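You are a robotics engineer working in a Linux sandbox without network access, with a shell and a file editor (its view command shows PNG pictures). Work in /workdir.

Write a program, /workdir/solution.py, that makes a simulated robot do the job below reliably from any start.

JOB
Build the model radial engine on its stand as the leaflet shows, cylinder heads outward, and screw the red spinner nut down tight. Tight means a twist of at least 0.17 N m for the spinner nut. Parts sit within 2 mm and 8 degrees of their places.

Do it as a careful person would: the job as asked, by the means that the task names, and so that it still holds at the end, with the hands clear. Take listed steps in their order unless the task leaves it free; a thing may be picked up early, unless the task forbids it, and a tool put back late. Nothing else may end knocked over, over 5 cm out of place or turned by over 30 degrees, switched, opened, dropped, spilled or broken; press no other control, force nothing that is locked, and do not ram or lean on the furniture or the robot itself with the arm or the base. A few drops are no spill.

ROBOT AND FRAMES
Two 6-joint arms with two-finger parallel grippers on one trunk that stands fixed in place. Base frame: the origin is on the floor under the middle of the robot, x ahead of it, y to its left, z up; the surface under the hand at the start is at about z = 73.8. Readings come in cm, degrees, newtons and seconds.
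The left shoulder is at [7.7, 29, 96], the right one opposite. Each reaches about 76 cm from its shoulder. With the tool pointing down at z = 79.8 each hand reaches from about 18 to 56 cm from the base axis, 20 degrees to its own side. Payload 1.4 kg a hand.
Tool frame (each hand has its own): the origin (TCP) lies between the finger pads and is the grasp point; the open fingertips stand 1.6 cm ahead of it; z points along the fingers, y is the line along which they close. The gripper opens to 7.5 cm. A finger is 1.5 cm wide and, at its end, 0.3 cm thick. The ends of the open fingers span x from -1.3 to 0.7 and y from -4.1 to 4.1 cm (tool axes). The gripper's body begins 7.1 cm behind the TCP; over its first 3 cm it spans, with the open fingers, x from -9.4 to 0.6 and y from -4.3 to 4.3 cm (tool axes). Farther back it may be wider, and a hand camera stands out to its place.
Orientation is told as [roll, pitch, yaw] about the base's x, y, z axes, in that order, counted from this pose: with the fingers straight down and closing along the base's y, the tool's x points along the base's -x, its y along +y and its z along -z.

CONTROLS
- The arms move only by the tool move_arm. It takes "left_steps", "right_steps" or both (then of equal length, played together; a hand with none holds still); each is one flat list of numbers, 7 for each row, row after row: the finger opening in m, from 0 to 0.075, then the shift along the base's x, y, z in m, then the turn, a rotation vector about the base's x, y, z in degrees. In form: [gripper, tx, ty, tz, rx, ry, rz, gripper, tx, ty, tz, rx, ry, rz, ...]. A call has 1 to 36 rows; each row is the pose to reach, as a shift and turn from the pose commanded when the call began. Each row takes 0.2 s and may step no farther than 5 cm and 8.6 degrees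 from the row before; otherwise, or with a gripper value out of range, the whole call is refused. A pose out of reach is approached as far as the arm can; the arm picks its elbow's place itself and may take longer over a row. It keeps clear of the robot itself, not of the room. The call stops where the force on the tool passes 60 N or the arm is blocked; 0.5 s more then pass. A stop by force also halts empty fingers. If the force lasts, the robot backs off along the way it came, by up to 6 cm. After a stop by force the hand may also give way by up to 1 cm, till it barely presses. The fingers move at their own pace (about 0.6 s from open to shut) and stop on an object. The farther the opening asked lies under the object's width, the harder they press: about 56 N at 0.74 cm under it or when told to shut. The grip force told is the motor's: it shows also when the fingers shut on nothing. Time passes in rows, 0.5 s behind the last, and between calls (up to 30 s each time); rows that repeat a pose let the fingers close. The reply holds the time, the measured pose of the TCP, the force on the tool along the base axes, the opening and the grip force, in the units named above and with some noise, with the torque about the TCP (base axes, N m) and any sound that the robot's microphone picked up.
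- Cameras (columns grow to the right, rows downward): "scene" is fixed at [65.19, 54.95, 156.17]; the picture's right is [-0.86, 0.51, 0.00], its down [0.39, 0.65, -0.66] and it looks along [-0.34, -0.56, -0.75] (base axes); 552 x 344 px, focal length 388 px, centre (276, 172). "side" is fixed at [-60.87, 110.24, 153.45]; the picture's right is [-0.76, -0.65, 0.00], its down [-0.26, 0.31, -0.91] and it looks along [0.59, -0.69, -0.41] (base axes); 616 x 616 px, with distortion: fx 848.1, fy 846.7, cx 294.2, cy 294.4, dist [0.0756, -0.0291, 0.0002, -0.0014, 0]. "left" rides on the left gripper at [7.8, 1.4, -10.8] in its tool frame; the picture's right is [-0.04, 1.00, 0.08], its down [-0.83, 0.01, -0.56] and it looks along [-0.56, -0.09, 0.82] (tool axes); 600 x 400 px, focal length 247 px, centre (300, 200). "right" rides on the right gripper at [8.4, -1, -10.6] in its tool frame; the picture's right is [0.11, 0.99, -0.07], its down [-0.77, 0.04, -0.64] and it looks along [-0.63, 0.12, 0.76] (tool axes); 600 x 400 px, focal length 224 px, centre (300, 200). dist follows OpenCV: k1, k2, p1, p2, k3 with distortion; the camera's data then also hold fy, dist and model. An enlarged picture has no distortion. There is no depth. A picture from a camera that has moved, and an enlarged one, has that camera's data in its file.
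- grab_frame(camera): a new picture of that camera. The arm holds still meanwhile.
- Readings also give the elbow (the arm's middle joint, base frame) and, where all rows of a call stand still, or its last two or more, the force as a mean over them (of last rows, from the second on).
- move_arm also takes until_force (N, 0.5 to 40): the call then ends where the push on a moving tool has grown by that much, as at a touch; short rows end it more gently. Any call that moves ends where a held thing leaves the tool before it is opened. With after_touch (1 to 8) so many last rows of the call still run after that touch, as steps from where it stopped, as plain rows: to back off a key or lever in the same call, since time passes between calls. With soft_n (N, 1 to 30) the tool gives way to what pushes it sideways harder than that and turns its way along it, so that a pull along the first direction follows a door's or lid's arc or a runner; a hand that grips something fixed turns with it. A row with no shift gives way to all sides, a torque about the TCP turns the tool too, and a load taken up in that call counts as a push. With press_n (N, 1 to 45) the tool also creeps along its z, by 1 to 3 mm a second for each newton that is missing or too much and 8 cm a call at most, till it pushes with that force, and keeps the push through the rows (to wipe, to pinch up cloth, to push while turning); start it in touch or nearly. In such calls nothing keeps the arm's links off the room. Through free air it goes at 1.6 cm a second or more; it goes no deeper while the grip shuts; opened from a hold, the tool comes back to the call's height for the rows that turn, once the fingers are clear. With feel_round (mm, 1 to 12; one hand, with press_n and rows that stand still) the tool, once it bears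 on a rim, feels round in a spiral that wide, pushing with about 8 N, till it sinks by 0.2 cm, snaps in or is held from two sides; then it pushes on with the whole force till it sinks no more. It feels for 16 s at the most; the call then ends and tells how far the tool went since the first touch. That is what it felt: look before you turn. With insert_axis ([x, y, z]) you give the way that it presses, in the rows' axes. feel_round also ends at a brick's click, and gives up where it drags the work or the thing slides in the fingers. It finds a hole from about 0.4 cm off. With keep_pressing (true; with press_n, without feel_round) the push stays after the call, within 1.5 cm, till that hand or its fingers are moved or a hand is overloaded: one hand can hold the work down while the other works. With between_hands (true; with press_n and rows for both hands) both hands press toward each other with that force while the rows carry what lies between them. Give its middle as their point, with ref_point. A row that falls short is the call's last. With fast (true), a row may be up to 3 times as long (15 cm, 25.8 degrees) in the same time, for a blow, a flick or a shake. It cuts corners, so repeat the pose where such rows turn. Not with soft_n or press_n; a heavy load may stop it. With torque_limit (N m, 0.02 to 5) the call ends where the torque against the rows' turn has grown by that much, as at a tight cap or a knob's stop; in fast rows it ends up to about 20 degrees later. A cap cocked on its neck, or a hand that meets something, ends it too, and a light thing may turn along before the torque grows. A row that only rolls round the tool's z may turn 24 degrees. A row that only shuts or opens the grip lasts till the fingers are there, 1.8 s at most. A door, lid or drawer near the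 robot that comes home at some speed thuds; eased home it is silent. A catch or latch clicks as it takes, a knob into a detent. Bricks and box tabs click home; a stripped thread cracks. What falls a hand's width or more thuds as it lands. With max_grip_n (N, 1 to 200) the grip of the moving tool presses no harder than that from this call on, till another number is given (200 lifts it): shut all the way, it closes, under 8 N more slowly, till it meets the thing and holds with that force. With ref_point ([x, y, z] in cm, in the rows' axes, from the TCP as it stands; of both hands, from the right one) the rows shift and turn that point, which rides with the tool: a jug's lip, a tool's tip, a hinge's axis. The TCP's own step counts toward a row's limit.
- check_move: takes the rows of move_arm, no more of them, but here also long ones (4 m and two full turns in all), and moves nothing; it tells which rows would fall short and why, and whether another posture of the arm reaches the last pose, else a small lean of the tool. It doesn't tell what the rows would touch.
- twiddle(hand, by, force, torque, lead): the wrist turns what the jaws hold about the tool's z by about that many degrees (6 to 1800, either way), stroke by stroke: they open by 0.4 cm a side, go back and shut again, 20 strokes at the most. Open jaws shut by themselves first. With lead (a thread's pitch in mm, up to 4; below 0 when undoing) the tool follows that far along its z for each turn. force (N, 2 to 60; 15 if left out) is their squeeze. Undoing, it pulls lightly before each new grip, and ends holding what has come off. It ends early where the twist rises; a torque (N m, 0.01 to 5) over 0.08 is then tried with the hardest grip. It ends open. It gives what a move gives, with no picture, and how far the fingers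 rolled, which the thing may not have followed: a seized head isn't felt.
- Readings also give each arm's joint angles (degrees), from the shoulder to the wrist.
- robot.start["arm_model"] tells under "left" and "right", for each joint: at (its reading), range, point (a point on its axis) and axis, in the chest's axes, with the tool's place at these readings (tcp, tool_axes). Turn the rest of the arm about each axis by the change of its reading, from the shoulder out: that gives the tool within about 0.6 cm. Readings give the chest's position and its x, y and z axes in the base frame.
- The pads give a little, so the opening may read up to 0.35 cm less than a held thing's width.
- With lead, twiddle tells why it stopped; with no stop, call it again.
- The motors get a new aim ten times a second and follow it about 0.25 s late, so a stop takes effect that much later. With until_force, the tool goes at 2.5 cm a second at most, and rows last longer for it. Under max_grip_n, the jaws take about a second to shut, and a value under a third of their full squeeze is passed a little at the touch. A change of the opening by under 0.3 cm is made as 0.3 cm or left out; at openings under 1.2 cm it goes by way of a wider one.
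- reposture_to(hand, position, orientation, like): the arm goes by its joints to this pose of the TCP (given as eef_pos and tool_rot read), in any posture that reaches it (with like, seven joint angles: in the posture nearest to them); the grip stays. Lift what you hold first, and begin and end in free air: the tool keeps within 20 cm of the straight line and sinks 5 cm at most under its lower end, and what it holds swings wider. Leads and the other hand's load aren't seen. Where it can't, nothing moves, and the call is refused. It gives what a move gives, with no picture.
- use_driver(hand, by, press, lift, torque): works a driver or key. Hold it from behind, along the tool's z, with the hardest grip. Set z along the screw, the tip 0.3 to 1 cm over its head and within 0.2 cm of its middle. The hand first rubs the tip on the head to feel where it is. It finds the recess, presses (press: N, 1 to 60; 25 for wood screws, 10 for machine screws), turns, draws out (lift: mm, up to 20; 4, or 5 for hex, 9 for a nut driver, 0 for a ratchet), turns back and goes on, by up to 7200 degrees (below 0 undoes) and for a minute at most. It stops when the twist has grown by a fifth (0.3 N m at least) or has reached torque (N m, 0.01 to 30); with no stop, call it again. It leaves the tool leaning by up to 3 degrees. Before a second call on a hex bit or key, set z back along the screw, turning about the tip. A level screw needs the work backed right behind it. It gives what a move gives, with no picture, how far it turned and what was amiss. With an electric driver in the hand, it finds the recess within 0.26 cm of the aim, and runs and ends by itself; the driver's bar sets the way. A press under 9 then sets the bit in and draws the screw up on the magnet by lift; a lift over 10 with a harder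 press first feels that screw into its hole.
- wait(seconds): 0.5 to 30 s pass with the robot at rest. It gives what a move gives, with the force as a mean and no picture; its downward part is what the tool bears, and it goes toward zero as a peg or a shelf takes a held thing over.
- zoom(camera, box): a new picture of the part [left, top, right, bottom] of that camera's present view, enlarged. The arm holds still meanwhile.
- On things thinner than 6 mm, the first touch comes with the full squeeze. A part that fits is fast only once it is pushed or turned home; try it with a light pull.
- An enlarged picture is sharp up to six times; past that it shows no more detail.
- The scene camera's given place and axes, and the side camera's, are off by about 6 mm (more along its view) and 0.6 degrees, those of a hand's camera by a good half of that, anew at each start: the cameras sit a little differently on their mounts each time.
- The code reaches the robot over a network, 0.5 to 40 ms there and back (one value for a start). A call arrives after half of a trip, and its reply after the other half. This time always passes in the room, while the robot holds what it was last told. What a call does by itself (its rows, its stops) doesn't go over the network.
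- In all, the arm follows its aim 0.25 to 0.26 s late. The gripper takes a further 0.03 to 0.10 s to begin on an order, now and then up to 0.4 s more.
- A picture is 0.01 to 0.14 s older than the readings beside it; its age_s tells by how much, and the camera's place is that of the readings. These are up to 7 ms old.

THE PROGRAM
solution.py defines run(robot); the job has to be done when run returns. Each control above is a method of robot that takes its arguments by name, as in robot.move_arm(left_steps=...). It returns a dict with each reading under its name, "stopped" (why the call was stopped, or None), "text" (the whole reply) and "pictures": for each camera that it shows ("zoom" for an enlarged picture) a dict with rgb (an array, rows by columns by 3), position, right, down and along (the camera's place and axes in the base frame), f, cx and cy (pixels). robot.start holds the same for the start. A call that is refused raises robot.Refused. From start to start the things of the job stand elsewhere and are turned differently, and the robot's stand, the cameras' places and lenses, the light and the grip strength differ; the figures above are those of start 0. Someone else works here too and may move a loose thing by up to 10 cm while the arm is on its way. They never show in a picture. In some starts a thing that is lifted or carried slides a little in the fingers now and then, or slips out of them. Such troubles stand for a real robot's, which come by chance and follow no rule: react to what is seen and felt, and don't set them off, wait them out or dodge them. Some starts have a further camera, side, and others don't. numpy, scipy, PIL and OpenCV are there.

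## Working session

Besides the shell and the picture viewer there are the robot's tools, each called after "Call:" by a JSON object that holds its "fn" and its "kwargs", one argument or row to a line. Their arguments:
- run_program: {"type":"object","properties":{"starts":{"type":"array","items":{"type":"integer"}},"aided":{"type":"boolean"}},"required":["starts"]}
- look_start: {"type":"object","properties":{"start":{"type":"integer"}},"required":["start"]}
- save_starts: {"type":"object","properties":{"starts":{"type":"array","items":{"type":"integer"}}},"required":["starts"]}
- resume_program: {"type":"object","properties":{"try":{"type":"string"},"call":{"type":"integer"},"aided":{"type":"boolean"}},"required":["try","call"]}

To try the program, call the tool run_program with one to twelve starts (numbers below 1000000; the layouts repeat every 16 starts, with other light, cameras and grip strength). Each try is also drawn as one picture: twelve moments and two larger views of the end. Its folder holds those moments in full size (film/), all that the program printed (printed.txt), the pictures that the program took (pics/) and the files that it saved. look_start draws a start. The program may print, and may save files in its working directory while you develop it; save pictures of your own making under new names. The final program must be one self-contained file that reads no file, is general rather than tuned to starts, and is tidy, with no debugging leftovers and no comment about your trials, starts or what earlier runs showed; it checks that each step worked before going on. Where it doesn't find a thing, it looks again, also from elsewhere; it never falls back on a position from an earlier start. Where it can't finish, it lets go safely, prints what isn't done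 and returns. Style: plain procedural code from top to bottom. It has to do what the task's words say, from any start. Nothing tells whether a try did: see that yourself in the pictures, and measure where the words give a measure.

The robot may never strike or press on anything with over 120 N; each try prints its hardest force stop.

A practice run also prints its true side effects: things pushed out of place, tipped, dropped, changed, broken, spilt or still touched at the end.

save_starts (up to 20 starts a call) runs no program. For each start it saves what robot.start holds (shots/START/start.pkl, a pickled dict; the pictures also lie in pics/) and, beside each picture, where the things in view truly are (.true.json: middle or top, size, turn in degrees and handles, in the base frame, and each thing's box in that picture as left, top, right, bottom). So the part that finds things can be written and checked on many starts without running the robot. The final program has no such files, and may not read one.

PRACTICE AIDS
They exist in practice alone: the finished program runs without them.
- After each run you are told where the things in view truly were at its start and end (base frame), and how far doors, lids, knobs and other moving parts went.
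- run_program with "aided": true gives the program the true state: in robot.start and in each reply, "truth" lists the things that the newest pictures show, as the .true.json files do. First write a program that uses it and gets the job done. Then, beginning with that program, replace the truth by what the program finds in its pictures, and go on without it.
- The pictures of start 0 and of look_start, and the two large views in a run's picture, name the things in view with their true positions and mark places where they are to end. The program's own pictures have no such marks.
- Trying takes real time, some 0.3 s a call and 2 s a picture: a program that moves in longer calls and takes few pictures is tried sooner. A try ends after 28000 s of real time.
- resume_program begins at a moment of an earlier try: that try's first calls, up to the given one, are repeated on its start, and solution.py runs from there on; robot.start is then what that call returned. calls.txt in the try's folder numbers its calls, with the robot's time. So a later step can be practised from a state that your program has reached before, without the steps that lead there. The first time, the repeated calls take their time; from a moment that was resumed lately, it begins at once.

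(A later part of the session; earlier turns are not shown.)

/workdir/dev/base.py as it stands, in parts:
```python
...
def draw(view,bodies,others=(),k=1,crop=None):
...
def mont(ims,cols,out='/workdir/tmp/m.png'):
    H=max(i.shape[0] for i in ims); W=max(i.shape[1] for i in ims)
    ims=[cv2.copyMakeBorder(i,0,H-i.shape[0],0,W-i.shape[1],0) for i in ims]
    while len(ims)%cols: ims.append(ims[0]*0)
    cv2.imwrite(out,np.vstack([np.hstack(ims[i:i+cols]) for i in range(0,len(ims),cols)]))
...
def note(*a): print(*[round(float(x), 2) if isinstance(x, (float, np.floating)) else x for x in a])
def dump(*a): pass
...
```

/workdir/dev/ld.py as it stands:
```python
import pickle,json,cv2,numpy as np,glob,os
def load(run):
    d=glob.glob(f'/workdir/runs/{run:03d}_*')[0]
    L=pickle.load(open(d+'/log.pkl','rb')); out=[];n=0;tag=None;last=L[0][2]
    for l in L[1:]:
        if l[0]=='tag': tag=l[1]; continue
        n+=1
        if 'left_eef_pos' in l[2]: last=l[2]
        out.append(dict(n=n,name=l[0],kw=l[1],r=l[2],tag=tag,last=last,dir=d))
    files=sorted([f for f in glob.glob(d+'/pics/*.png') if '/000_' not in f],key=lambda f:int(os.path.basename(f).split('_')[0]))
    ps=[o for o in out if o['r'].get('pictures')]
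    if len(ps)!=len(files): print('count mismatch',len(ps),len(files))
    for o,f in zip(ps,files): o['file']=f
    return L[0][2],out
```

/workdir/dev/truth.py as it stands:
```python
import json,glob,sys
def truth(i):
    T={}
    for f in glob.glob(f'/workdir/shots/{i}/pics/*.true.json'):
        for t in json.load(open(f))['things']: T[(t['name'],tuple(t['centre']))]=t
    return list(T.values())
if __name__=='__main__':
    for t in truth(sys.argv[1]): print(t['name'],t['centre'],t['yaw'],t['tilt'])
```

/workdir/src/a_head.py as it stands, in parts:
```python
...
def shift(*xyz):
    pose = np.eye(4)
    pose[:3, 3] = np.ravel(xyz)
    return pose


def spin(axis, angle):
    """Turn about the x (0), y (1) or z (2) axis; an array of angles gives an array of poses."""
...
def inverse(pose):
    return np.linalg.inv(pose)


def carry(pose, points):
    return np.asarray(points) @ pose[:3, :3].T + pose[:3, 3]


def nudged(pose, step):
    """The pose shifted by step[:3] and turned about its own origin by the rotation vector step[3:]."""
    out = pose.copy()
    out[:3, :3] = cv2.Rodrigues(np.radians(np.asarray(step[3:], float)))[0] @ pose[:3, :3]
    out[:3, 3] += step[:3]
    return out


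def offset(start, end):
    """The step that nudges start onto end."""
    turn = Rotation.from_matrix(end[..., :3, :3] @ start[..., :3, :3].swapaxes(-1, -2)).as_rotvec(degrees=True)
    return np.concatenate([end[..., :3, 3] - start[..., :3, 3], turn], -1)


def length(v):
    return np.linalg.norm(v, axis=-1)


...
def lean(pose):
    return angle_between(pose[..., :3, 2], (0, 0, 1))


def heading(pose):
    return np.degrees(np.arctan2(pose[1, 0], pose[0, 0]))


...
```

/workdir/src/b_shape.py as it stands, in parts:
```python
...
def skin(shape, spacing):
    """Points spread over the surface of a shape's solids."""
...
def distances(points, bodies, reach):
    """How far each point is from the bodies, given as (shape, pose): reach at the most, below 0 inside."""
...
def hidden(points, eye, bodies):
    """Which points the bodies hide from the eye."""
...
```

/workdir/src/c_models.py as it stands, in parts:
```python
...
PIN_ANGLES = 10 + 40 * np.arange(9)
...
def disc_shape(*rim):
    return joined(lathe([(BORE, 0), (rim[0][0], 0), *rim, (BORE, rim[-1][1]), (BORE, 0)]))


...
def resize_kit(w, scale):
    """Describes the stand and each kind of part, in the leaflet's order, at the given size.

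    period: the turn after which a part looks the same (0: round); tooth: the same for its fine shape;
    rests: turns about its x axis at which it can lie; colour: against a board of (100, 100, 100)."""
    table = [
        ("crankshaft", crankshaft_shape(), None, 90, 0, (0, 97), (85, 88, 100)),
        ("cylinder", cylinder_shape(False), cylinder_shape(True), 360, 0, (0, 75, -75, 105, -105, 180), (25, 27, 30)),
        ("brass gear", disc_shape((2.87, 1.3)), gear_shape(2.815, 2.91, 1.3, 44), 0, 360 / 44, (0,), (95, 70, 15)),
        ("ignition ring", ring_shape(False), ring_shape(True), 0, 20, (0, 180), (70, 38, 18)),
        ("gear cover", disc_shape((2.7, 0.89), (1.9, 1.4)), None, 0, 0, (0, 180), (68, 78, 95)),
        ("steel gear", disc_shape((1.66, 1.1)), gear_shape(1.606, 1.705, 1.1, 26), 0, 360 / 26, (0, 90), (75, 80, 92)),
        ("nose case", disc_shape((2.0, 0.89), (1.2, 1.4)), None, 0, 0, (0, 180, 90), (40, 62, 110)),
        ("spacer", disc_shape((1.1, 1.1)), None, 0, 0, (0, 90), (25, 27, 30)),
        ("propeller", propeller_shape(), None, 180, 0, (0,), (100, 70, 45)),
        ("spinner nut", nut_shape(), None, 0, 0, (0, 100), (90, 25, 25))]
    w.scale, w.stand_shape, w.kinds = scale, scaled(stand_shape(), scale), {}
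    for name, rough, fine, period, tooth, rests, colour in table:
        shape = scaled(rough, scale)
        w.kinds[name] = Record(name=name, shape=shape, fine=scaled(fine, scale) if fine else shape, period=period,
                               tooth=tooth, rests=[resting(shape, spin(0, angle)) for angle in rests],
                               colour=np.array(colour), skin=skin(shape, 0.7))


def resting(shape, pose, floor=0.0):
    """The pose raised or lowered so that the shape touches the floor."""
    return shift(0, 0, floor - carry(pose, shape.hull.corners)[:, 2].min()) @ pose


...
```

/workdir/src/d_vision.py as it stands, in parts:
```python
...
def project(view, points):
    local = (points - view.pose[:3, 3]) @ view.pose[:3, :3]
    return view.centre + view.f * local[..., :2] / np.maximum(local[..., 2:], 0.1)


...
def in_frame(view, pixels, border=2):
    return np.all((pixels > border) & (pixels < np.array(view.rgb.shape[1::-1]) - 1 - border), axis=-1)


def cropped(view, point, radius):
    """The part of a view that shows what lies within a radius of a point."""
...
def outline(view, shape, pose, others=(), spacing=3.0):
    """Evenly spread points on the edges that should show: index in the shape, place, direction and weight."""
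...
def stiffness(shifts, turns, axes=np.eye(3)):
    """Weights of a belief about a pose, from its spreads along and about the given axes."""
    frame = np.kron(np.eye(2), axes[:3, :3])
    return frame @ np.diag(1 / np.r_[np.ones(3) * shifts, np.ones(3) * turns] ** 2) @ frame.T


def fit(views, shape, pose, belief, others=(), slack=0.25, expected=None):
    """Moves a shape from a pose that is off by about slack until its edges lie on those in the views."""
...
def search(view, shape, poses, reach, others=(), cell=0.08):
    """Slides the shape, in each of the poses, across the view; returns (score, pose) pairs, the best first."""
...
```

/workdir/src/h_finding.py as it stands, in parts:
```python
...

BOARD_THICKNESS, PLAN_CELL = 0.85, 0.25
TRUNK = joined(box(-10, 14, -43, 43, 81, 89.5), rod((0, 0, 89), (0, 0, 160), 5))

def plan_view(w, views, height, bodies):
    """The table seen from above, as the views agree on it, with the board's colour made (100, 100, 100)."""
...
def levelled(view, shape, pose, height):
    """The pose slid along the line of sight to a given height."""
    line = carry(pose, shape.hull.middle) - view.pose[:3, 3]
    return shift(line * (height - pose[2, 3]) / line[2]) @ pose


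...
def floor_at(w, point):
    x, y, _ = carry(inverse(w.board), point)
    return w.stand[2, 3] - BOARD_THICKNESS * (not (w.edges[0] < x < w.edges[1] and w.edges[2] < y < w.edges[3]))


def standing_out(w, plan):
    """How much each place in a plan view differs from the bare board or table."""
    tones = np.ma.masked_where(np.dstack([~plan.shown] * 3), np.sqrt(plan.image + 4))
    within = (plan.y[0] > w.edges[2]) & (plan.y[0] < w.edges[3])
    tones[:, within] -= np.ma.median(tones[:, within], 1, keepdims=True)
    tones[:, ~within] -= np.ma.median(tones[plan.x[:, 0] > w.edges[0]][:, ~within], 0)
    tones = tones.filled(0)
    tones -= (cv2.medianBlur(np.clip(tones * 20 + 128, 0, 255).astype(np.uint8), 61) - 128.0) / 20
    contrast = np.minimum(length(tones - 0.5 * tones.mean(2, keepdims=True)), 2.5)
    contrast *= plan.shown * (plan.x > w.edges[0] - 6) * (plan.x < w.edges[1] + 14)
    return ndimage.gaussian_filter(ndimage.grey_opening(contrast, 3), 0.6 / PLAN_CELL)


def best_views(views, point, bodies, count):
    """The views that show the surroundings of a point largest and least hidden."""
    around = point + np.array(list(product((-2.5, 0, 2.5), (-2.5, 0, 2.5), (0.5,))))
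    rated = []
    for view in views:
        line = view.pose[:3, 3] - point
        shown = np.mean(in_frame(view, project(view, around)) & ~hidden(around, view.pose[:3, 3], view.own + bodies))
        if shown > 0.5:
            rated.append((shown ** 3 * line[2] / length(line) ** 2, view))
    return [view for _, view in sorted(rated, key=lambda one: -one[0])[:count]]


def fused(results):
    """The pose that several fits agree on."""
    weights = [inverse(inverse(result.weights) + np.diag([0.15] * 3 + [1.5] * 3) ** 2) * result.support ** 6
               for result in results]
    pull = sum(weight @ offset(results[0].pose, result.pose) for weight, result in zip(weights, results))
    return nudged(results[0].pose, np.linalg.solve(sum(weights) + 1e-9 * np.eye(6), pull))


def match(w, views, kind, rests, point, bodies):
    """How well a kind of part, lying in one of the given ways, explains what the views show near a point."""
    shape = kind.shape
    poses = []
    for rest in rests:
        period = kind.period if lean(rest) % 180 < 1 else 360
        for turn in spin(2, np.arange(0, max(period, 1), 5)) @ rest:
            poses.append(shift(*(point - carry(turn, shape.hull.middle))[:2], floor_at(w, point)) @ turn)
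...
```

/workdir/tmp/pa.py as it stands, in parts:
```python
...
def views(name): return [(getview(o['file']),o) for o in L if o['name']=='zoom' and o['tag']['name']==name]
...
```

```bash
cd /workdir && python3 - <<'E'
s=open('src/h_finding.py').read()
s=s[:s.index('def standing_out')]+'''def standing_out(w, plan):
    """How much each place in a plan view differs from the bare board or table."""
    tones = np.ma.masked_where(np.dstack([~plan.shown] * 3), np.sqrt(plan.image + 4))
    within = (plan.y[0] > w.edges[2]) & (plan.y[0] < w.edges[3])
    tones[:, within] -= np.ma.median(tones[:, within], 1, keepdims=True)
    tones[:, ~within] -= np.ma.median(tones[plan.x[:, 0] > w.edges[0]][:, ~within], 0)
    tones = tones.filled(0)
    tones -= (cv2.medianBlur(np.clip(tones * 20 + 128, 0, 255).astype(np.uint8), 61) - 128.0) / 20
    near = (plan.x > w.edges[0] - 6) & (plan.x < w.edges[1] + 14) & (abs(plan.y) < np.abs(w.edges).max() + 14)
    return np.minimum(length(tones - 0.5 * tones.mean(2, keepdims=True)), 1.5) * plan.shown * near


def likely_places(plan, contrast, kind):
    """Where the plan view stands out in about the colour of a kind of part, the likeliest place first."""
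    tint = np.log((plan.image + 8) / (kind.colour + 8)) @ np.array([[1, -1, 0], [0, -1, 1], [0, 0.4, 0]]).T
    blobs = ndimage.grey_opening(contrast / (1 + (length(tint) / 0.25) ** 2), 2)
    blobs = ndimage.gaussian_filter(blobs, 0.7 / PLAN_CELL)
    peaks = (blobs == ndimage.maximum_filter(blobs, int(2.5 / PLAN_CELL))) & (blobs > 0.08)
    return plan.points[peaks][np.argsort(-blobs[peaks])]


def best_views(views, point, bodies, count):
    """The views that show the surroundings of a point largest and least hidden."""
    around = point + np.array(list(product((-2.5, 0, 2.5), (-2.5, 0, 2.5), (0.5,))))
    rated = []
    for view in views:
        line = view.pose[:3, 3] - point
        shown = np.mean(in_frame(view, project(view, around)) & ~hidden(around, view.pose[:3, 3], view.own + bodies))
        if shown > 0.5:
            rated.append((shown ** 3 * line[2] / length(line) ** 2, view))
    return [view for _, view in sorted(rated, key=lambda one: -one[0])[:count]]


def measure(view, kind, pose, belief, others, slack):
    """Fits a part in a view: first its rough shape, then its fine one."""
    result = fit([view], kind.shape, pose, belief, others, slack)
    if kind.fine is kind.shape or not result.seen:
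        return result
    turns = spin(2, np.arange(0, 1, 0.25) * kind.tooth) if kind.tooth else [np.eye(4)]
    return max([fit([view], kind.fine, result.pose @ turn, belief, others, 0.03, pose @ turn) for turn in turns],
               key=lambda one: one.support)


def fused(kind, results):
    """The pose that several fits agree on."""
    weights = [inverse(inverse(result.weights) + np.diag([0.15] * 3 + [1.5] * 3) ** 2) * result.support ** 6
               for result in results]
    pull = sum(weight @ offset(results[0].pose, alike(kind, result.pose, results[0].pose))
               for weight, result in zip(weights, results))
    return nudged(results[0].pose, np.linalg.solve(sum(weights) + 1e-9 * np.eye(6), pull))


def alike(kind, pose, other):
    """Of the poses in which a part looks the same as in this one, the nearest to the other."""
    relative = inverse(pose) @ other
    turn = np.degrees(np.arctan2(relative[1, 0] - relative[0, 1], relative[0, 0] + relative[1, 1]))
    return pose @ spin(2, np.round(turn / kind.period) * kind.period if kind.period else turn)


def match(w, views, kind, rests, point, bodies):
    """How well a kind of part, lying in one of the given ways, explains what the views show near a point."""
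    shape, poses = kind.shape, []
    for rest in rests:
        period = 360 if abs(rest[2, 2]) < 0.99 else max(kind.period, 1)
        for turn in spin(2, np.arange(0, period, 6)) @ rest:
            poses.append(shift(*(point - carry(turn, shape.hull.middle))[:2], floor_at(w, point)) @ turn)
    size = np.ptp(carry(rests[0], shape.hull.corners)[:, :2], axis=0).max() / 2
    found = [(score, pose, view) for view in views[:2]
             for score, pose in search(view, shape, poses, size + 0.5, bodies, max(0.07, size / 30))]
    best, tried = Record(kind=kind, pose=None, score=0.0), []
    for score, pose, view in sorted(found, key=lambda one: -one[0])[:30]:
        pose = levelled(view, shape, pose, resting(shape, pose, floor_at(w, pose[:3, 3]))[2, 3])
        if score > 0.1 and len(tried) < 3 and all(length(offset(pose, old) * np.repeat((1, 0.03), 3)) > 0.8
                                                  for old in tried):
            tried.append(pose)
            belief = stiffness((1, 1, 0.4), 8)
            results = [measure(view, kind, pose, belief, bodies, 0.12 + size / 30)]
            results += [measure(other, kind, results[0].pose, belief, bodies, 0.25)
                        for other in views if other is not view]
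            whole = sum(outline(Record(**{**vars(other), "own": []}), kind.fine, pose)[3].sum() for other in views)
            support = sum(one.support * one.seen for one in results) / max(sum(one.seen for one in results), 0.6 * whole, 1)
            if support > best.score:
                best = Record(kind=kind, pose=fused(kind, results), score=support)
    return best


def as_bodies(parts):
    return [(part.kind.shape, part.pose) for part in parts]


def find_parts(w, views):
    """Finds the parts that aren't built in yet."""
    fixed = [(w.stand_shape, w.stand), w.leaflet] + as_bodies(w.built)
    plan = plan_view(w, views, 0.6, fixed)
    contrast, found = standing_out(w, plan), []
    for kind in sorted(w.kinds.values(), key=lambda kind: -kind.count):
        wanted, guesses = kind.count - sum(part.kind is kind for part in w.built), []
        for point in likely_places(plan, contrast, kind):
            if wanted < 1 or len(guesses) > 12:
                break
            near = best_views(views, point, fixed, 3)
            if near and distances(point[None], fixed + as_bodies(found), 1)[0] > 0.5:
                part = match(w, near, kind, kind.rests[:1], point, fixed + as_bodies(found))
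                if part.score < SURE and kind.rests[1:]:
                    part = max(part, match(w, near, kind, kind.rests[1:], point, fixed + as_bodies(found)),
                               key=lambda one: one.score - 0.03 * (one is not part))
                if part.score >= SURE and stands_free(part, fixed + as_bodies(found)):
                    found, wanted = found + [part], wanted - 1
                else:
                    guesses.append(part)
        for part in sorted(guesses, key=lambda one: -one.score):
            if wanted > 0 and part.score > LIKELY and stands_free(part, fixed + as_bodies(found)):
                found, wanted = found + [part], wanted - 1
        if guesses: note("  guesses", kind.name, [round(float(g.score), 2) for g in guesses])  #dev
    return found


def stands_free(part, bodies):
    return distances(carry(part.pose, part.kind.skin), bodies, 1).min() > -0.4
'''
s=s.replace('BOARD_THICKNESS, PLAN_CELL = 0.85, 0.25','BOARD_THICKNESS, PLAN_CELL = 0.85, 0.25\nSURE, LIKELY = 0.72, 0.55')
open('src/h_finding.py','w').write(s)
s=open('src/c_models.py').read()
for a,b in (("(85, 88, 100)","(65, 69, 76)"),("(25, 27, 30)","(19, 20, 21)"),("(95, 70, 15)","(52, 43, 19)"),("(70, 38, 18)","(55, 38, 20)"),("(68, 78, 95)","(57, 67, 77)"),("(75, 80, 92)","(62, 67, 74)"),("(40, 62, 110)","(31, 45, 61)"),("(100, 70, 45)","(72, 52, 40)"),("(90, 25, 25)","(57, 21, 20)")): s=s.replace(a,b)
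s=s.replace("colour=np.array(colour), skin=skin(shape, 0.7))","colour=np.array(colour), skin=skin(shape, 0.7),\n                               count=len(PIN_ANGLES) if name == \"cylinder\" else 1)")
open('src/c_models.py','w').write(s)
E
cat > tmp/t9.py <<'E'
exec(open('/workdir/dev/base.py').read())
cv2.setNumThreads(1)
np.set_printoptions(precision=1)
for i in map(int,sys.argv[1:]):
    d=pickle.load(open(f'data/s{i}.pkl','rb')); w=d['w']; pan=d['pan']; resize_kit(w,w.scale); w.built=[]; t=time.time(); T=truth(i)
    P=find_parts(w,pan); st=[t_ for t_ in T if 'stand' in t_['name']][0]; off=w.stand[:2,3]-st['centre'][:2]
    out=[]
    for p in P:
        c=carry(p.pose,p.kind.shape.hull.middle); C=[t_ for t_ in T if p.kind.name in t_['name']]
        s=f"{p.kind.name[:5]} {p.score:.2f}"
        if C:
            tr=min(C,key=lambda t:length(np.array(t['centre'][:2])-c[:2])); dd=length(np.array(tr['centre'][:2])+off-c[:2])
            dy=(heading(p.pose)-tr['yaw']+180)%360-180
            if dd>1.8 or abs(lean(p.pose)-tr['tilt'])>5 or (p.kind.count>1 and abs(dy)>6): s+=f" !!d{dd:.1f} lean{lean(p.pose):.0f}/{tr['tilt']} yaw{dy:.0f}"
        else: s+=f" (l{lean(p.pose):.0f})"
        out.append(s)
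    print(i,len(P),f'{time.time()-t:.0f}s','; '.join(out))
    w.loose=P; pickle.dump(w,open(f'data/w{i}.pkl','wb'))
E
export OMP_NUM_THREADS=1 OPENBLAS_NUM_THREADS=1; python3 tmp/t9.py 0 1 3 4 5 > tmp/o1.txt 2>&1 & python3 tmp/t9.py 9 10 11 14 > tmp/o2.txt 2>&1; wait; cat tmp/o1.txt tmp/o2.txt | cut -c1-600 | head -70
```

```text
  guesses cylinder [0.66, 0.25, 0.25, 0.23, 0.15, 0.21, 0.21, 0.23, 0.2, 0.21, 0.2, 0.25, 0.27]
  guesses brass gear [0.45, 0.32, 0.36, 0.37, 0.0, 0.0, 0.0, 0.0, 0.0, 0.0, 0.26, 0.0, 0.0]
  guesses steel gear [0.61, 0.05, 0.25, 0.47, 0.52, 0.31, 0.17, 0.13, 0.21, 0.3, 0.16, 0.17, 0.22]
0 17 33s cylin 0.77; cylin 0.79; cylin 0.77; cylin 0.77; cylin 0.75; cylin 0.77; cylin 0.77; cylin 0.77; cylin 0.66; crank 0.81; ignit 0.79; gear  0.88; steel 0.61; nose  0.82; space 0.89 (l0); prope 0.92 (l1); spinn 0.90 (l1)
  guesses cylinder [0.61, 0.54, 0.6, 0.61, 0.65, 0.7, 0.71, 0.71, 0.2, 0.17, 0.18, 0.65, 0.2]
  guesses crankshaft [0.36]
  guesses brass gear [0.55, 0.42, 0.36, 0.36, 0.36, 0.19, 0.0, 0.0, 0.27, 0.0, 0.23, 0.22, 0.17]
  guesses steel gear [0.33, 0.29, 0.32, 0.22, 0.19, 0.52, 0.27, 0.31, 0.22, 0.38, 0.51, 0.38, 0.54]
  guesses spacer [0.7]
1 17 34s cylin 0.72; cylin 0.75; cylin 0.76; cylin 0.72; cylin 0.71; cylin 0.70; cylin 0.65 !!d0.3 lean5/12 yaw0; cylin 0.61; cylin 0.60; crank 0.78; brass 0.55; ignit 0.83; gear  0.82; nose  0.91; space 0.90 (l0); prope 0.90 (l0); spinn 0.90 (l5)
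  guesses cylinder [0.71, 0.56, 0.69, 0.59, 0.67, 0.62, 0.58, 0.25, 0.17, 0.2, 0.15, 0.3, 0.22]
  guesses brass gear [0.56, 0.56, 0.19, 0.0, 0.22, 0.36, 0.3, 0.36, 0.0, 0.2, 0.2, 0.0, 0.0]
  guesses steel gear [0.59, 0.0, 0.37, 0.21, 0.0, 0.3, 0.0, 0.23, 0.21, 0.31, 0.33, 0.49, 0.27]
3 18 31s cylin 0.74; cylin 0.73; cylin 0.71; cylin 0.69; cylin 0.67; cylin 0.62; cylin 0.59 !!d0.9 lean5/17 yaw-14; cylin 0.58; cylin 0.56; crank 0.75; brass 0.56; ignit 0.84; gear  0.87; steel 0.59; nose  0.95; space 0.81 (l1); prope 0.90 (l0); spinn 0.85 (l4)
  guesses cylinder [0.72, 0.24, 0.26, 0.23, 0.22, 0.28, 0.2, 0.2, 0.22, 0.32, 0.5, 0.27, 0.44]
  guesses brass gear [0.62, 0.63, 0.0, 0.0, 0.43, 0.43, 0.43, 0.3, 0.0, 0.3, 0.0, 0.0, 0.0]
  guesses ignition ring [0.0, 0.0, 0.36]
  guesses steel gear [0.5, 0.25, 0.25, 0.33, 0.26, 0.48, 0.23, 0.23, 0.22, 0.32, 0.0, 0.28, 0.22]
4 17 37s cylin 0.73; cylin 0.73; cylin 0.80; cylin 0.75; cylin 0.80; cylin 0.80; cylin 0.78; cylin 0.77; cylin 0.72; crank 0.83; brass 0.63; ignit 0.88; gear  0.89; nose  0.84; space 0.82 (l1); prope 0.90 (l0); spinn 0.91 (l6)
  guesses cylinder [0.65, 0.68, 0.71, 0.64, 0.69, 0.37, 0.2, 0.22, 0.25, 0.2, 0.2, 0.28, 0.26]
  guesses crankshaft [0.39, 0.47, 0.37, 0.28, 0.43]
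  guesses brass gear [0.61, 0.0, 0.15, 0.0, 0.0, 0.0, 0.4, 0.0, 0.3, 0.39, 0.0, 0.0, 0.0]
  guesses ignition ring [0.0]
  guesses gear cover [0.32, 0.33]
  guesses steel gear [0.0, 0.35, 0.61, 0.0, 0.51, 0.51, 0.0, 0.09, 0.24, 0.0, 0.32, 0.37, 0.45]
  guesses spacer [0.19, 0.0, 0.52, 0.0, 0.3]
5 18 34s cylin 0.80; cylin 0.79; cylin 0.75; cylin 0.76; cylin 0.75; cylin 0.71; cylin 0.69; cylin 0.68; cylin 0.65; crank 0.78; brass 0.61; ignit 0.82; gear  0.86; steel 0.61; nose  0.87; space 0.91 (l0); prope 0.94 (l0); spinn 0.86 (l6)
  guesses cylinder [0.61, 0.68, 0.7, 0.64, 0.23, 0.25, 0.19, 0.14, 0.19, 0.15, 0.21, 0.22, 0.34]
  guesses brass gear [0.6, 0.27, 0.29, 0.31, 0.29, 0.25, 0.0, 0.23, 0.0, 0.0, 0.12, 0.25, 0.0]
  guesses ignition ring [0.54, 0.54]
  guesses steel gear [0.41, 0.42, 0.06, 0.36, 0.63, 0.41, 0.44, 0.34, 0.0, 0.48, 0.0, 0.34, 0.0]
9 18 30s cylin 0.76; cylin 0.74; cylin 0.73; cylin 0.73; cylin 0.77; cylin 0.70; cylin 0.68; cylin 0.64; cylin 0.61; crank 0.76; brass 0.60; ignit 0.77 !!d0.1 lean169/11 yaw19; gear  0.80; steel 0.63; nose  0.94; space 0.93 (l1); prope 0.92 (l0); spinn 0.86 (l4)
  guesses cylinder [0.64, 0.68, 0.21, 0.15, 0.27, 0.27, 0.22, 0.18, 0.18, 0.13, 0.22, 0.3, 0.17]
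  guesses brass gear [0.62, 0.15, 0.0, 0.21, 0.0, 0.0, 0.43, 0.48, 0.09, 0.0, 0.0, 0.0, 0.17]
  guesses ignition ring [0.0, 0.29, 0.0]
  guesses steel gear [0.61, 0.4, 0.34, 0.33, 0.53, 0.15, 0.52, 0.38, 0.35, 0.0, 0.05, 0.37, 0.16]
10 18 34s cylin 0.76; cylin 0.79; cylin 0.78; cylin 0.81; cylin 0.76; cylin 0.80; cylin 0.80; cylin 0.68; cylin 0.64; crank 0.77; brass 0.62; ignit 0.93; gear  0.88; steel 0.61; nose  0.94; space 0.90 (l1); prope 0.92 (l0); spinn 0.93 (l3)
  guesses cylinder [0.7, 0.63, 0.7, 0.71, 0.66, 0.66, 0.21, 0.19, 0.15, 0.19, 0.66, 0.1, 0.18]
  guesses brass gear [0.55, 0.56, 0.0, 0.3, 0.25, 0.0, 0.0, 0.3, 0.0, 0.19, 0.0, 0.0, 0.04]
  guesses ignition ring [0.71, 0.71, 0.0]
  guesses steel gear [0.29, 0.26, 0.42, 0.12, 0.54, 0.29, 0.25, 0.0, 0.15, 0.16, 0.14, 0.27, 0.33]
11 17 33s cylin 0.75; cylin 0.72; cylin 0.71; cylin 0.70; cylin 0.70; cylin 0.66; cylin 0.66; cylin 0.66; cylin 0.63; crank 0.77; brass 0.56; ignit 0.74 !!d0.4 lean180/0 yaw126; gear  0.85; nose  0.92; space 0.76 (l2); prope 0.90 (l0); spinn 0.90 (l5)
  guesses cylinder [0.55, 0.7, 0.65, 0.25, 0.18, 0.15, 0.26, 0.19, 0.19, 0.27, 0.22, 0.2, 0.26]
  guesses brass gear [0.59, 0.4, 0.4, 0.4, 0.36, 0.0, 0.0, 0.0, 0.0, 0.0, 0.15, 0.0, 0.27]
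  guesses steel gear [0.59, 0.51, 0.21, 0.41, 0.4, 0.0, 0.41, 0.25, 0.0, 0.49, 0.41, 0.34, 0.42]
14 17 35s cylin 0.78; cylin 0.77; cylin 0.79; cylin 0.79; cylin 0.76; cylin 0.76; cylin 0.70; cylin 0.65; crank 0.77; brass 0.59; ignit 0.83; gear  0.89; steel 0.59; nose  0.93; space 0.78 (l98); prope 0.92 (l0); spinn 0.91 (l5)
```

```bash
cd /workdir && cat > tmp/t10.py <<'E'
exec(open('/workdir/dev/base.py').read())
ims=[]
for i in (0,1,4,11):
    d=pickle.load(open(f'data/s{i}.pkl','rb')); w=d['w']; pan=d['pan']; resize_kit(w,w.scale); T=truth(i); fixed=[(w.stand_shape,w.stand),w.leaflet]
    st=[t_ for t_ in T if 'stand' in t_['name']][0]; off=w.stand[:3,3]+(0,0,3*w.scale)-st['centre']
    for n in ('brass gear','steel gear'):
        k=w.kinds[n]; C=[t for t in T if n in t['name']]
        if not C: print('none',i,n); continue
        p=np.array(C[0]['centre'])+off; vs=best_views(pan,p,fixed,3)
        m=match(w,vs,k,k.rests[:1],p,fixed)
        for v in vs:
            r=measure(v,k,m.pose,stiffness((1,1,.4),8),fixed,.25); r0=fit([v],k.shape,m.pose,stiffness((1,1,.4),8),fixed,.25)
            c=cropped(v,p,5); c.name=f'{i} {r0.support:.2f} {r.support:.2f} tilt {lean(r.pose):.0f}/{C[0]["tilt"]}'
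            ims.append(draw(c,[(k.fine,r.pose)],k=2,crop=(270,270)))
mont(ims,6)
E
rm tmp/m.png; python3 tmp/t10.py
```

```text
(no output)
```

View /workdir/tmp/m.png

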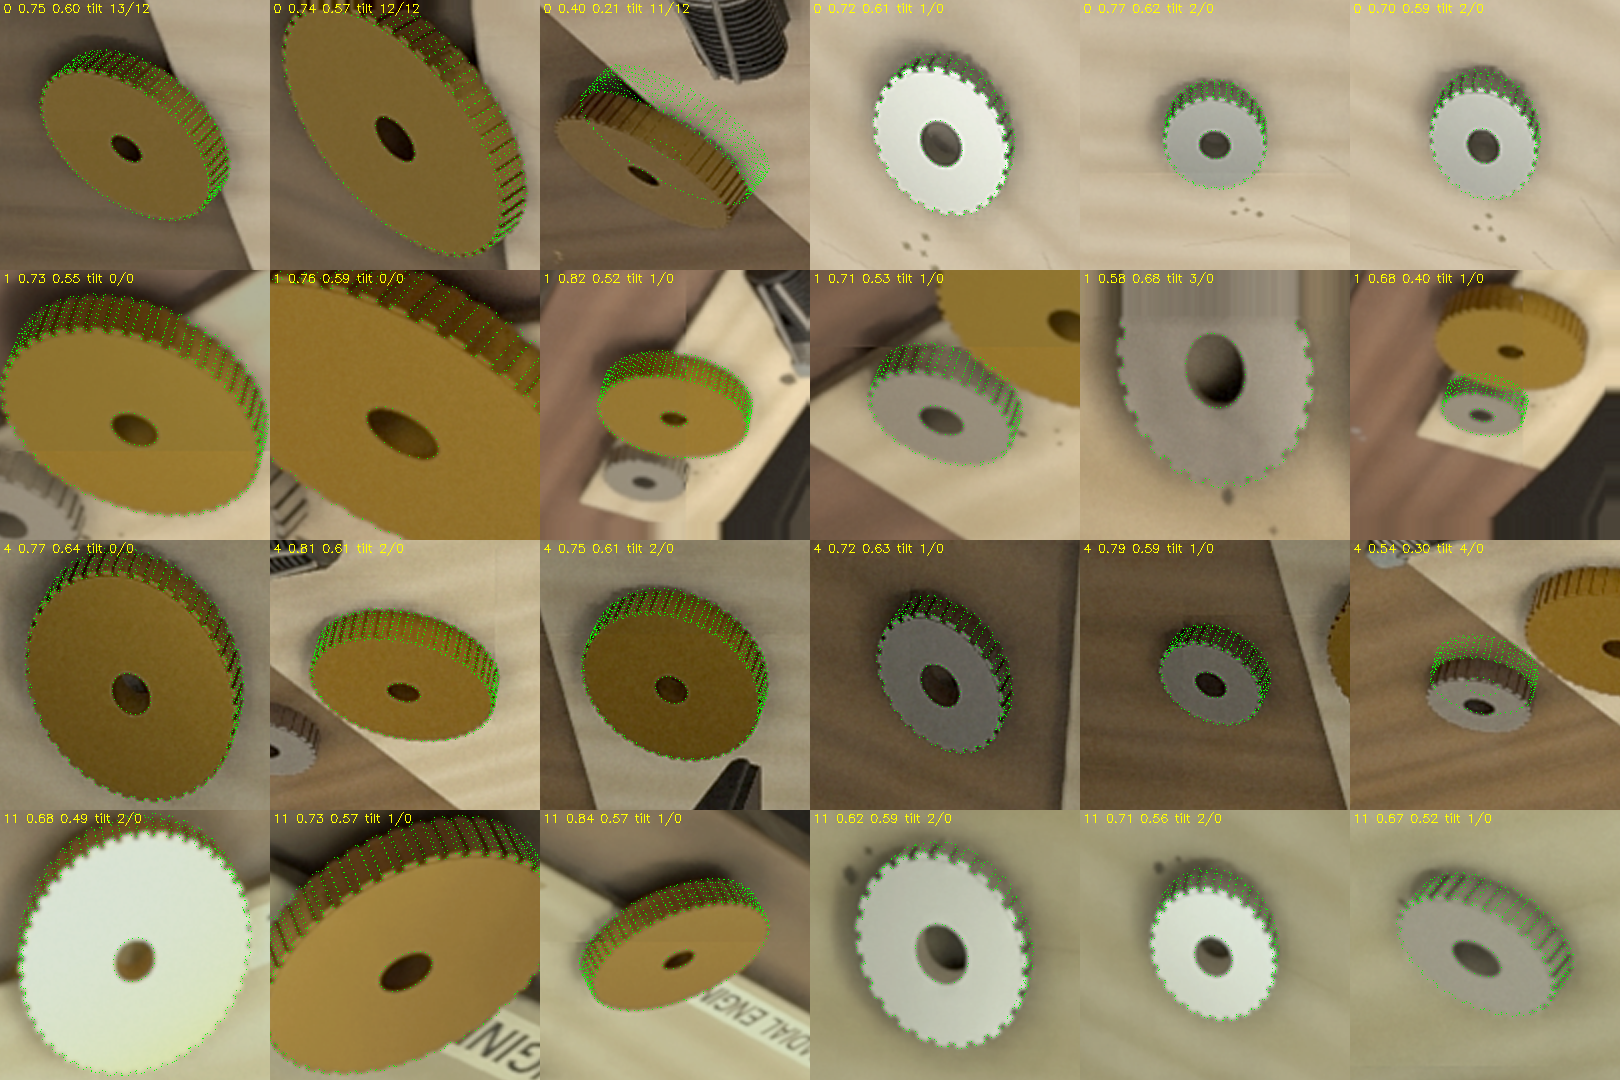

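```bash
cd /workdir && python3 - <<'E'
s=open('src/h_finding.py').read()
a=s.index("            belief = stiffness((1, 1, 0.4), 8)"); b=s.index("            if support > best.score:")
s=s[:a]+'''            belief = stiffness((1, 1, 0.4), 8)
            pose = fit([view], shape, pose, belief, bodies, 0.12 + size / 30).pose
            results = [fit([one], shape, search(one, shape, [pose], 0.9, bodies)[0][1], belief, bodies, 0.1)
                       for one in views]
            whole = sum(outline(Record(**{**vars(one), "own": []}), shape, pose)[3].sum() for one in views)
            seen = [result.seen for result in results]
            support = np.dot(seen, [result.support for result in results]) / max(sum(seen), 0.7 * whole, 1)
'''+s[b:]
open('src/h_finding.py','w').write(s)
s=open('src/c_models.py').read()
s=s.replace("disc_shape((2.87, 1.3))","disc_shape((2.9, 1.3))").replace("disc_shape((1.66, 1.1))","disc_shape((1.695, 1.1))").replace("0, 20, (0, 180)","0, 20, (0,)")
open('src/c_models.py','w').write(s)
E
sed -i 's/^cv2.setNumThreads(1)/cv2.setNumThreads(1); note=lambda *a:print(*a) if max(a[-1])>.5 else 0/' tmp/t9.py
export OMP_NUM_THREADS=1 OPENBLAS_NUM_THREADS=1; python3 tmp/t9.py 0 1 3 4 5 > tmp/o1.txt 2>&1 & python3 tmp/t9.py 9 10 11 14 > tmp/o2.txt 2>&1; wait; cat tmp/o1.txt tmp/o2.txt | sed 's/cylin /c/g' | cut -c1-600 | head -70
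```

```text
  guesses cylinder [0.53, 0.36, 0.39, 0.25, 0.27, 0.37]
  guesses brass gear [0.49, 0.66, 0.65, 0.65, 0.0, 0.0, 0.0, 0.0, 0.0, 0.0, 0.34, 0.0, 0.0]
0 18 16s c0.84; c0.85; c0.83; c0.84; c0.83; c0.84; c0.84; c0.82; c0.82; crank 0.81; brass 0.66 !!d18.9 lean7/12 yaw-167; ignit 0.79; gear  0.88; steel 0.73; nose  0.94; space 0.89 (l0); prope 0.92 (l1); spinn 0.91 (l1)
  guesses cylinder [0.67, 0.32, 0.31, 0.32, 0.67, 0.35, 0.35, 0.42, 0.35, 0.39, 0.29, 0.19, 0.4]
  guesses steel gear [0.39, 0.31, 0.61, 0.46, 0.45, 0.58, 0.41, 0.53, 0.51, 0.48, 0.37, 0.38, 0.69]
1 18 31s c0.82; c0.74; c0.75; c0.77; c0.79; c0.80; c0.82; c0.79; c0.67 !!d0.4 lean3/12 yaw-2; crank 0.78; brass 0.77; ignit 0.86; gear  0.82; steel 0.69; nose  0.91; space 0.89 (l0); prope 0.90 (l0); spinn 0.90 (l5)
  guesses cylinder [0.66, 0.41, 0.32, 0.31, 0.19, 0.36, 0.35, 0.37, 0.33, 0.31, 0.41, 0.1, 0.32]
3 18 24s c0.80; c0.74; c0.75; c0.77; c0.78; c0.79; c0.75; c0.74; c0.66 !!d1.1 lean7/17 yaw-13; crank 0.75; brass 0.78; ignit 0.86; gear  0.87; steel 0.72; nose  0.95; space 0.91 (l0); prope 0.90 (l0); spinn 0.85 (l3)
4 18 5s c0.84; c0.81; c0.81; c0.82; c0.83; c0.84; c0.83; c0.82; c0.82; crank 0.82; brass 0.79; ignit 0.89; gear  0.89; steel 0.79; nose  0.92; space 0.92 (l1); prope 0.90 (l0); spinn 0.91 (l6)
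5 18 8s c0.78; c0.82; c0.84; c0.79; c0.81; c0.85; c0.74; c0.83; c0.83; crank 0.78; brass 0.74; ignit 0.84; gear  0.85; steel 0.74; nose  0.87; space 0.91 (l0); prope 0.94 (l0); spinn 0.86 (l7)
  guesses ignition ring [0.58, 0.57, 0.59, 0.35, 0.0, 0.0, 0.0, 0.0, 0.23, 0.0, 0.09, 0.09, 0.13]
  guesses steel gear [0.56, 0.54, 0.47, 0.34, 0.66]
9 18 8s c0.76; c0.85; c0.79; c0.81; c0.76; c0.81; c0.77; c0.80; c0.82; crank 0.77; brass 0.73; ignit 0.59; gear  0.79; steel 0.81; nose  0.94; space 0.93 (l1); prope 0.91 (l0); spinn 0.87 (l4)
10 18 7s c0.84; c0.81; c0.85; c0.85; c0.79; c0.80; c0.81; c0.81; c0.83; crank 0.77; brass 0.79; ignit 0.94; gear  0.89; steel 0.79; nose  0.94; space 0.89 (l1); prope 0.92 (l0); spinn 0.93 (l3)
  guesses steel gear [0.62, 0.56, 0.56, 0.37, 0.68, 0.3, 0.37, 0.0, 0.34, 0.34, 0.47]
11 18 16s c0.78; c0.77; c0.76; c0.74; c0.77; c0.78; c0.76; c0.75; c0.75; crank 0.78; brass 0.74; ignit 0.73; gear  0.86; steel 0.87 !!d42.9 lean94/0 yaw155; nose  0.92; space 0.89 (l1); prope 0.90 (l0); spinn 0.91 (l5)
  guesses cylinder [0.67]
  guesses brass gear [0.71, 0.71, 0.64, 0.7, 0.61, 0.0, 0.0, 0.0, 0.0, 0.0, 0.0, 0.0, 0.32]
  guesses spacer [0.19, 0.65]
14 18 8s c0.78; c0.86; c0.82; c0.85; c0.85; c0.82; c0.78; c0.81; c0.85; crank 0.77; brass 0.71; ignit 0.85; gear  0.89; steel 0.74; nose  0.93; space 0.90 (l1); prope 0.92 (l0); spinn 0.91 (l5)
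```

```bash
cd /workdir && cat > tmp/t10.py <<'E'
exec(open('/workdir/dev/base.py').read())
ims=[]
for i,n in ((0,'brass gear'),(11,'steel gear'),(9,'ignition ring'),(3,'cylinder'),(1,'cylinder'),(1,'steel gear')):
    d=pickle.load(open(f'data/s{i}.pkl','rb')); w=pickle.load(open(f'data/w{i}.pkl','rb')); pan=d['pan']; fixed=[(w.stand_shape,w.stand),w.leaflet]
    m=[p for p in w.loose if p.kind.name==n][-1]; k=m.kind; p=m.pose[:3,3]; print(i,n,carry(inverse(w.board),p),np.array(w.edges))
    for v in (best_views(pan,p,fixed,3)*3)[:3]:
        r=fit([v],k.shape,search(v,k.shape,[m.pose],.9,fixed)[0][1],stiffness((1,1,.4),8),fixed,.1)
        c=cropped(v,p,7); c.name=f'{i} {r.support:.2f} {r.seen} tilt {lean(r.pose):.0f}'
        ims.append(draw(c,[(k.shape,r.pose),w.leaflet],k=1.5,crop=(270,270))[:270,:270])
mont(ims,6)
E
rm tmp/m.png; python3 tmp/t10.py
```

```text
0 brass gear [  9.602 -29.958  -0.617] [-19.4  12.2 -41.6  37.8]
11 steel gear [ 28.958 -22.796   1.444] [-18.2  13.6 -38.4  41.8]
9 ignition ring [ 10.663 -35.104   0.348] [-18.8  12.2 -37.2  40.2]
3 cylinder [-18.459 -23.42   -0.123] [-17.2  12.8 -32.8  43. ]
1 cylinder [-18.737  17.215  -0.715] [-16.6  13.  -36.2  38.2]
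1 steel gear [-14.837 -31.277   0.087] [-16.6  13.  -36.2  38.2]
```

View /workdir/tmp/m.png

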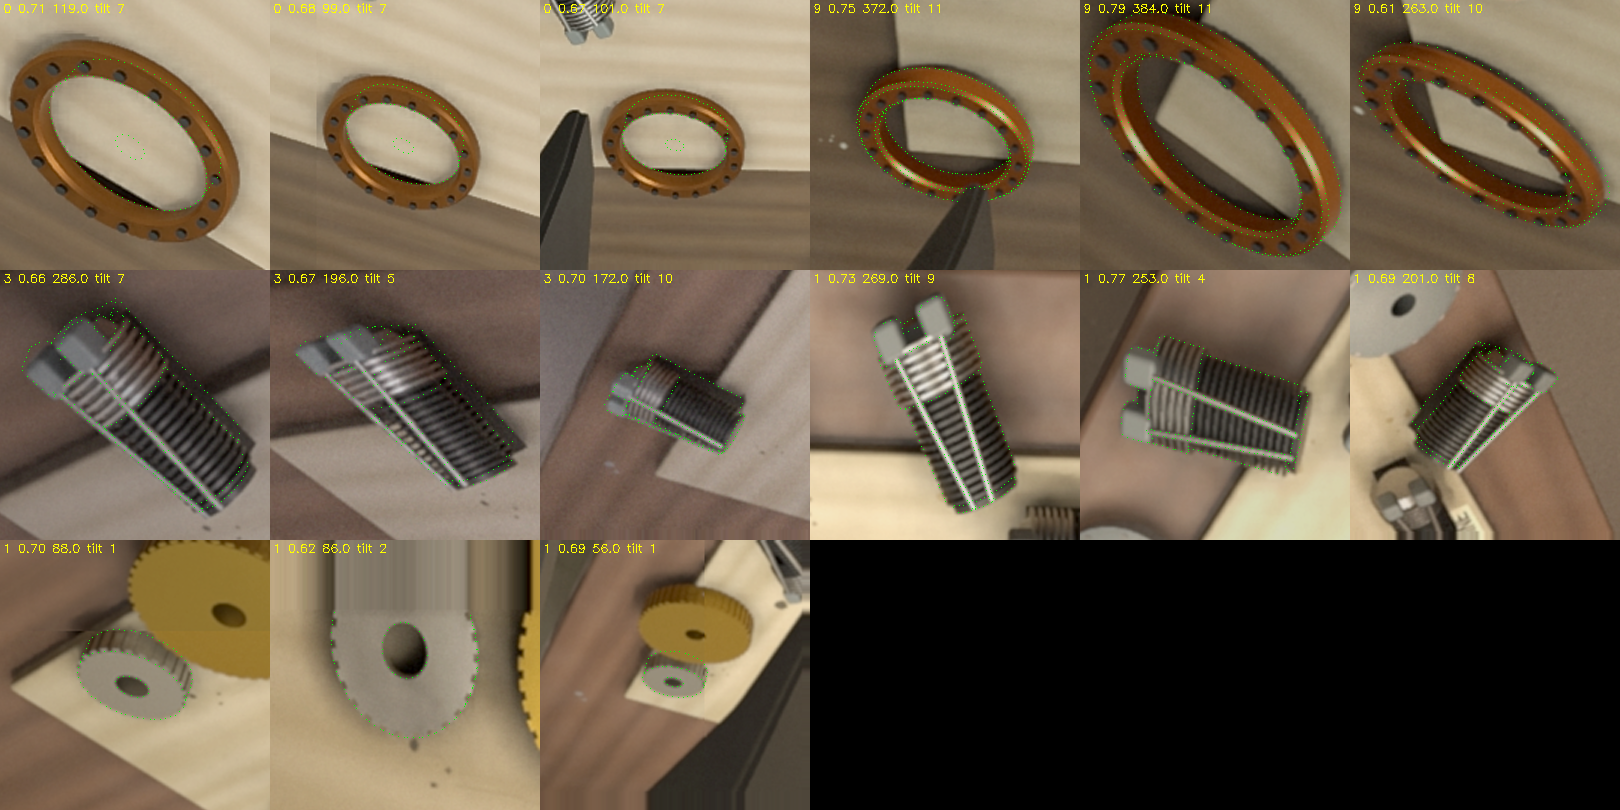

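```bash
cd /workdir && python3 - <<'E'
s=open('src/h_finding.py').read()
s=s[:s.index("def match(")]+'''def slopes_at(w, point, reach):
    """How a part may slope near a point: not at all, or down over an edge of the board."""
    x, y, _ = carry(inverse(w.board), point)
    turn = spin(2, heading(w.board))
    tips = zip(np.subtract(w.edges, (x, x, y, y)), (spin(1, -14), spin(1, 14), spin(0, 14), spin(0, -14)))
    return [np.eye(4)] + [turn @ tip @ turn.T for apart, tip in tips if abs(apart) < reach]


def match(w, views, kind, rests, point, bodies):
    """How well a kind of part, lying in one of the given ways, explains what the views show near a point."""
    shape, poses = kind.shape, []
    size = np.ptp(carry(rests[0], shape.hull.corners)[:, :2], axis=0).max() / 2
    for rest, slope in product(rests, slopes_at(w, point, min(size + 1, 5))):
        period = 360 if abs(rest[2, 2]) < 0.99 else max(kind.period, 1)
        for turn in slope @ spin(2, np.arange(0, period, 6)) @ rest:
            poses.append(shift(*(point - carry(turn, shape.hull.middle))[:2], floor_at(w, point)) @ turn)
    found = [(score, pose, view) for view in views[:2]
             for score, pose in search(view, shape, poses, size + 0.5, bodies, max(0.07, size / 30))]
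    best, tried, belief = Record(kind=kind, pose=None, score=0.0), [], stiffness((1, 1, 0.5), 8)
    for score, pose, view in sorted(found, key=lambda one: -one[0])[:30]:
        lowest = min(carry(pose, shape.hull.corners) + (0, 0, 0.1), key=lambda corner: corner[2])
        floor = floor_at(w, min(lowest, pose[:3, 3], key=lambda corner: corner[2]))
        pose = levelled(view, shape, pose, resting(shape, pose, floor)[2, 3])
        if score > 0.1 and len(tried) < 3 and all(length(offset(pose, old) / np.repeat((0.8, 13), 3)) > 1
                                                  for old in tried):
            tried.append(pose)
            pose = fit([view], shape, pose, belief, bodies, 0.12 + size / 30).pose
            results = [fit([one], shape, search(one, shape, [pose], 0.9, bodies)[0][1], belief, bodies, 0.1)
                       for one in views]
            whole = sum(outline(Record(**{**vars(one), "own": []}), shape, pose)[3].sum() for one in views)
            seen = [result.seen for result in results]
            support = np.dot(seen, [result.support for result in results]) / max(sum(seen), 0.7 * whole, 70)
            if support > best.score:
                best = Record(kind=kind, pose=fused(kind, results), score=support)
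    return best


def as_bodies(parts):
    return [(part.kind.shape, part.pose) for part in parts]


def stands_free(part, bodies):
    return distances(carry(part.pose, part.kind.skin), bodies, 1).min() > -0.4


def find_parts(w, views):
    """Finds the parts that aren't built in yet: the clear matches first, then the best of the doubtful ones."""
    fixed = [(w.stand_shape, w.stand), w.leaflet] + as_bodies(w.built)
    plan = plan_view(w, views, 0.6, fixed)
    contrast, found, doubtful = standing_out(w, plan), [], []
    for kind in sorted(w.kinds.values(), key=lambda kind: -kind.count * kind.shape.hull.radius):
        for point in likely_places(plan, contrast, kind):
            if not lacking(kind, w.built + found) or sum(part.kind is kind for part in doubtful) > 12:
                break
            near, bodies = best_views(views, point, fixed, 3), fixed + as_bodies(found)
            if near and distances(point + [(0, 0, 0), (0, 0, 2.3)], bodies, 1).min() > 0.6:
                part = match(w, near, kind, kind.rests[:1], point, bodies)
                if 0.3 < part.score < SURE + 0.04 and kind.rests[1:]:
                    fallen = match(w, near, kind, kind.rests[1:], point, bodies)
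                    part = fallen if fallen.score > part.score + 0.02 else part
                (found if part.score > SURE and stands_free(part, bodies) else doubtful).append(part)
    note("  doubtful", [(g.kind.name, round(float(g.score), 2)) for g in doubtful if g.score > 0.5])  #dev
    for part in sorted(doubtful, key=lambda one: -one.score):
        if part.score > LIKELY and lacking(part.kind, w.built + found) and stands_free(part, fixed + as_bodies(found)):
            found.append(part)
    return found


def lacking(kind, parts):
    return kind.count - sum(part.kind is kind for part in parts)
'''
open('src/h_finding.py','w').write(s)
E
sed -i 's/; note=lambda.*/; note=lambda *a:print(*a) if a[-1] else 0/' tmp/t9.py
export OMP_NUM_THREADS=1 OPENBLAS_NUM_THREADS=1; python3 tmp/t9.py 0 1 3 4 5 > tmp/o1.txt 2>&1 & python3 tmp/t9.py 9 10 11 14 > tmp/o2.txt 2>&1; wait; cat tmp/o1.txt tmp/o2.txt | sed 's/cylin /c/g' | cut -c1-600 | head -70
```

```text
  doubtful [('cylinder', 0.63)]
0 18 9s c0.84; c0.85; c0.83; c0.84; c0.83; c0.85; c0.84; c0.82; c0.82; prope 0.92 (l0); crank 0.81; ignit 0.81; brass 0.76; gear  0.89; nose  0.94; spinn 0.91 (l1); steel 0.72; space 0.89 (l0)
  doubtful [('steel gear', 0.7)]
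1 18 12s c0.82; c0.74; c0.75; c0.77; c0.79; c0.74; c0.79; c0.82; c0.79; prope 0.91 (l0); crank 0.78; ignit 0.86; brass 0.76; gear  0.82; nose  0.91; spinn 0.90 (l5); space 0.90 (l0); steel 0.70
3 18 13s c0.79; c0.75; c0.75; c0.77; c0.75; c0.78; c0.79; c0.75; c0.73; prope 0.90 (l0); crank 0.75; ignit 0.86; brass 0.78; gear  0.88; nose  0.95; spinn 0.85 (l4); steel 0.72; space 0.91 (l0)
4 18 5s c0.84; c0.82; c0.81; c0.82; c0.82; c0.84; c0.83; c0.82; c0.82; prope 0.90 (l0); crank 0.83; ignit 0.89; brass 0.79; gear  0.89; nose  0.92; spinn 0.91 (l6); steel 0.79; space 0.92 (l1)
  doubtful [('spacer', 0.53)]
5 18 7s c0.77; c0.81; c0.84; c0.80; c0.81; c0.85; c0.78; c0.83; c0.83; prope 0.94 (l0); crank 0.78; ignit 0.84; brass 0.76; gear  0.86; nose  0.88; spinn 0.86 (l4); steel 0.74; space 0.90 (l0)
  doubtful [('ignition ring', 0.59), ('steel gear', 0.67)]
9 18 6s c0.76; c0.86; c0.79; c0.81; c0.77; c0.81; c0.78; c0.80; c0.82; prope 0.91 (l0); crank 0.77; ignit 0.77; brass 0.75; gear  0.79; nose  0.94; spinn 0.88 (l4); steel 0.82; space 0.93 (l1)
10 18 8s c0.85; c0.81; c0.85; c0.86; c0.79; c0.81; c0.81; c0.81; c0.83; prope 0.92 (l0); crank 0.77; ignit 0.94; brass 0.79; gear  0.88; nose  0.94; spinn 0.93 (l4); steel 0.79; space 0.89 (l1)
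  doubtful [('steel gear', 0.52), ('steel gear', 0.55), ('steel gear', 0.67), ('steel gear', 0.54)]
11 18 13s c0.78; c0.76; c0.76; c0.74; c0.77; c0.79; c0.76; c0.76; c0.76; prope 0.90 (l0); crank 0.78; ignit 0.73; brass 0.74; gear  0.86; nose  0.92; spinn 0.91 (l5); space 0.90 (l1); steel 0.67
  doubtful [('brass gear', 0.71), ('brass gear', 0.57)]
14 18 8s c0.78; c0.86; c0.82; c0.85; c0.85; c0.82; c0.78; c0.81; c0.75; prope 0.92 (l0); crank 0.77; ignit 0.86; gear  0.89; nose  0.93; spinn 0.91 (l5); steel 0.74; space 0.90 (l1); brass 0.71
```

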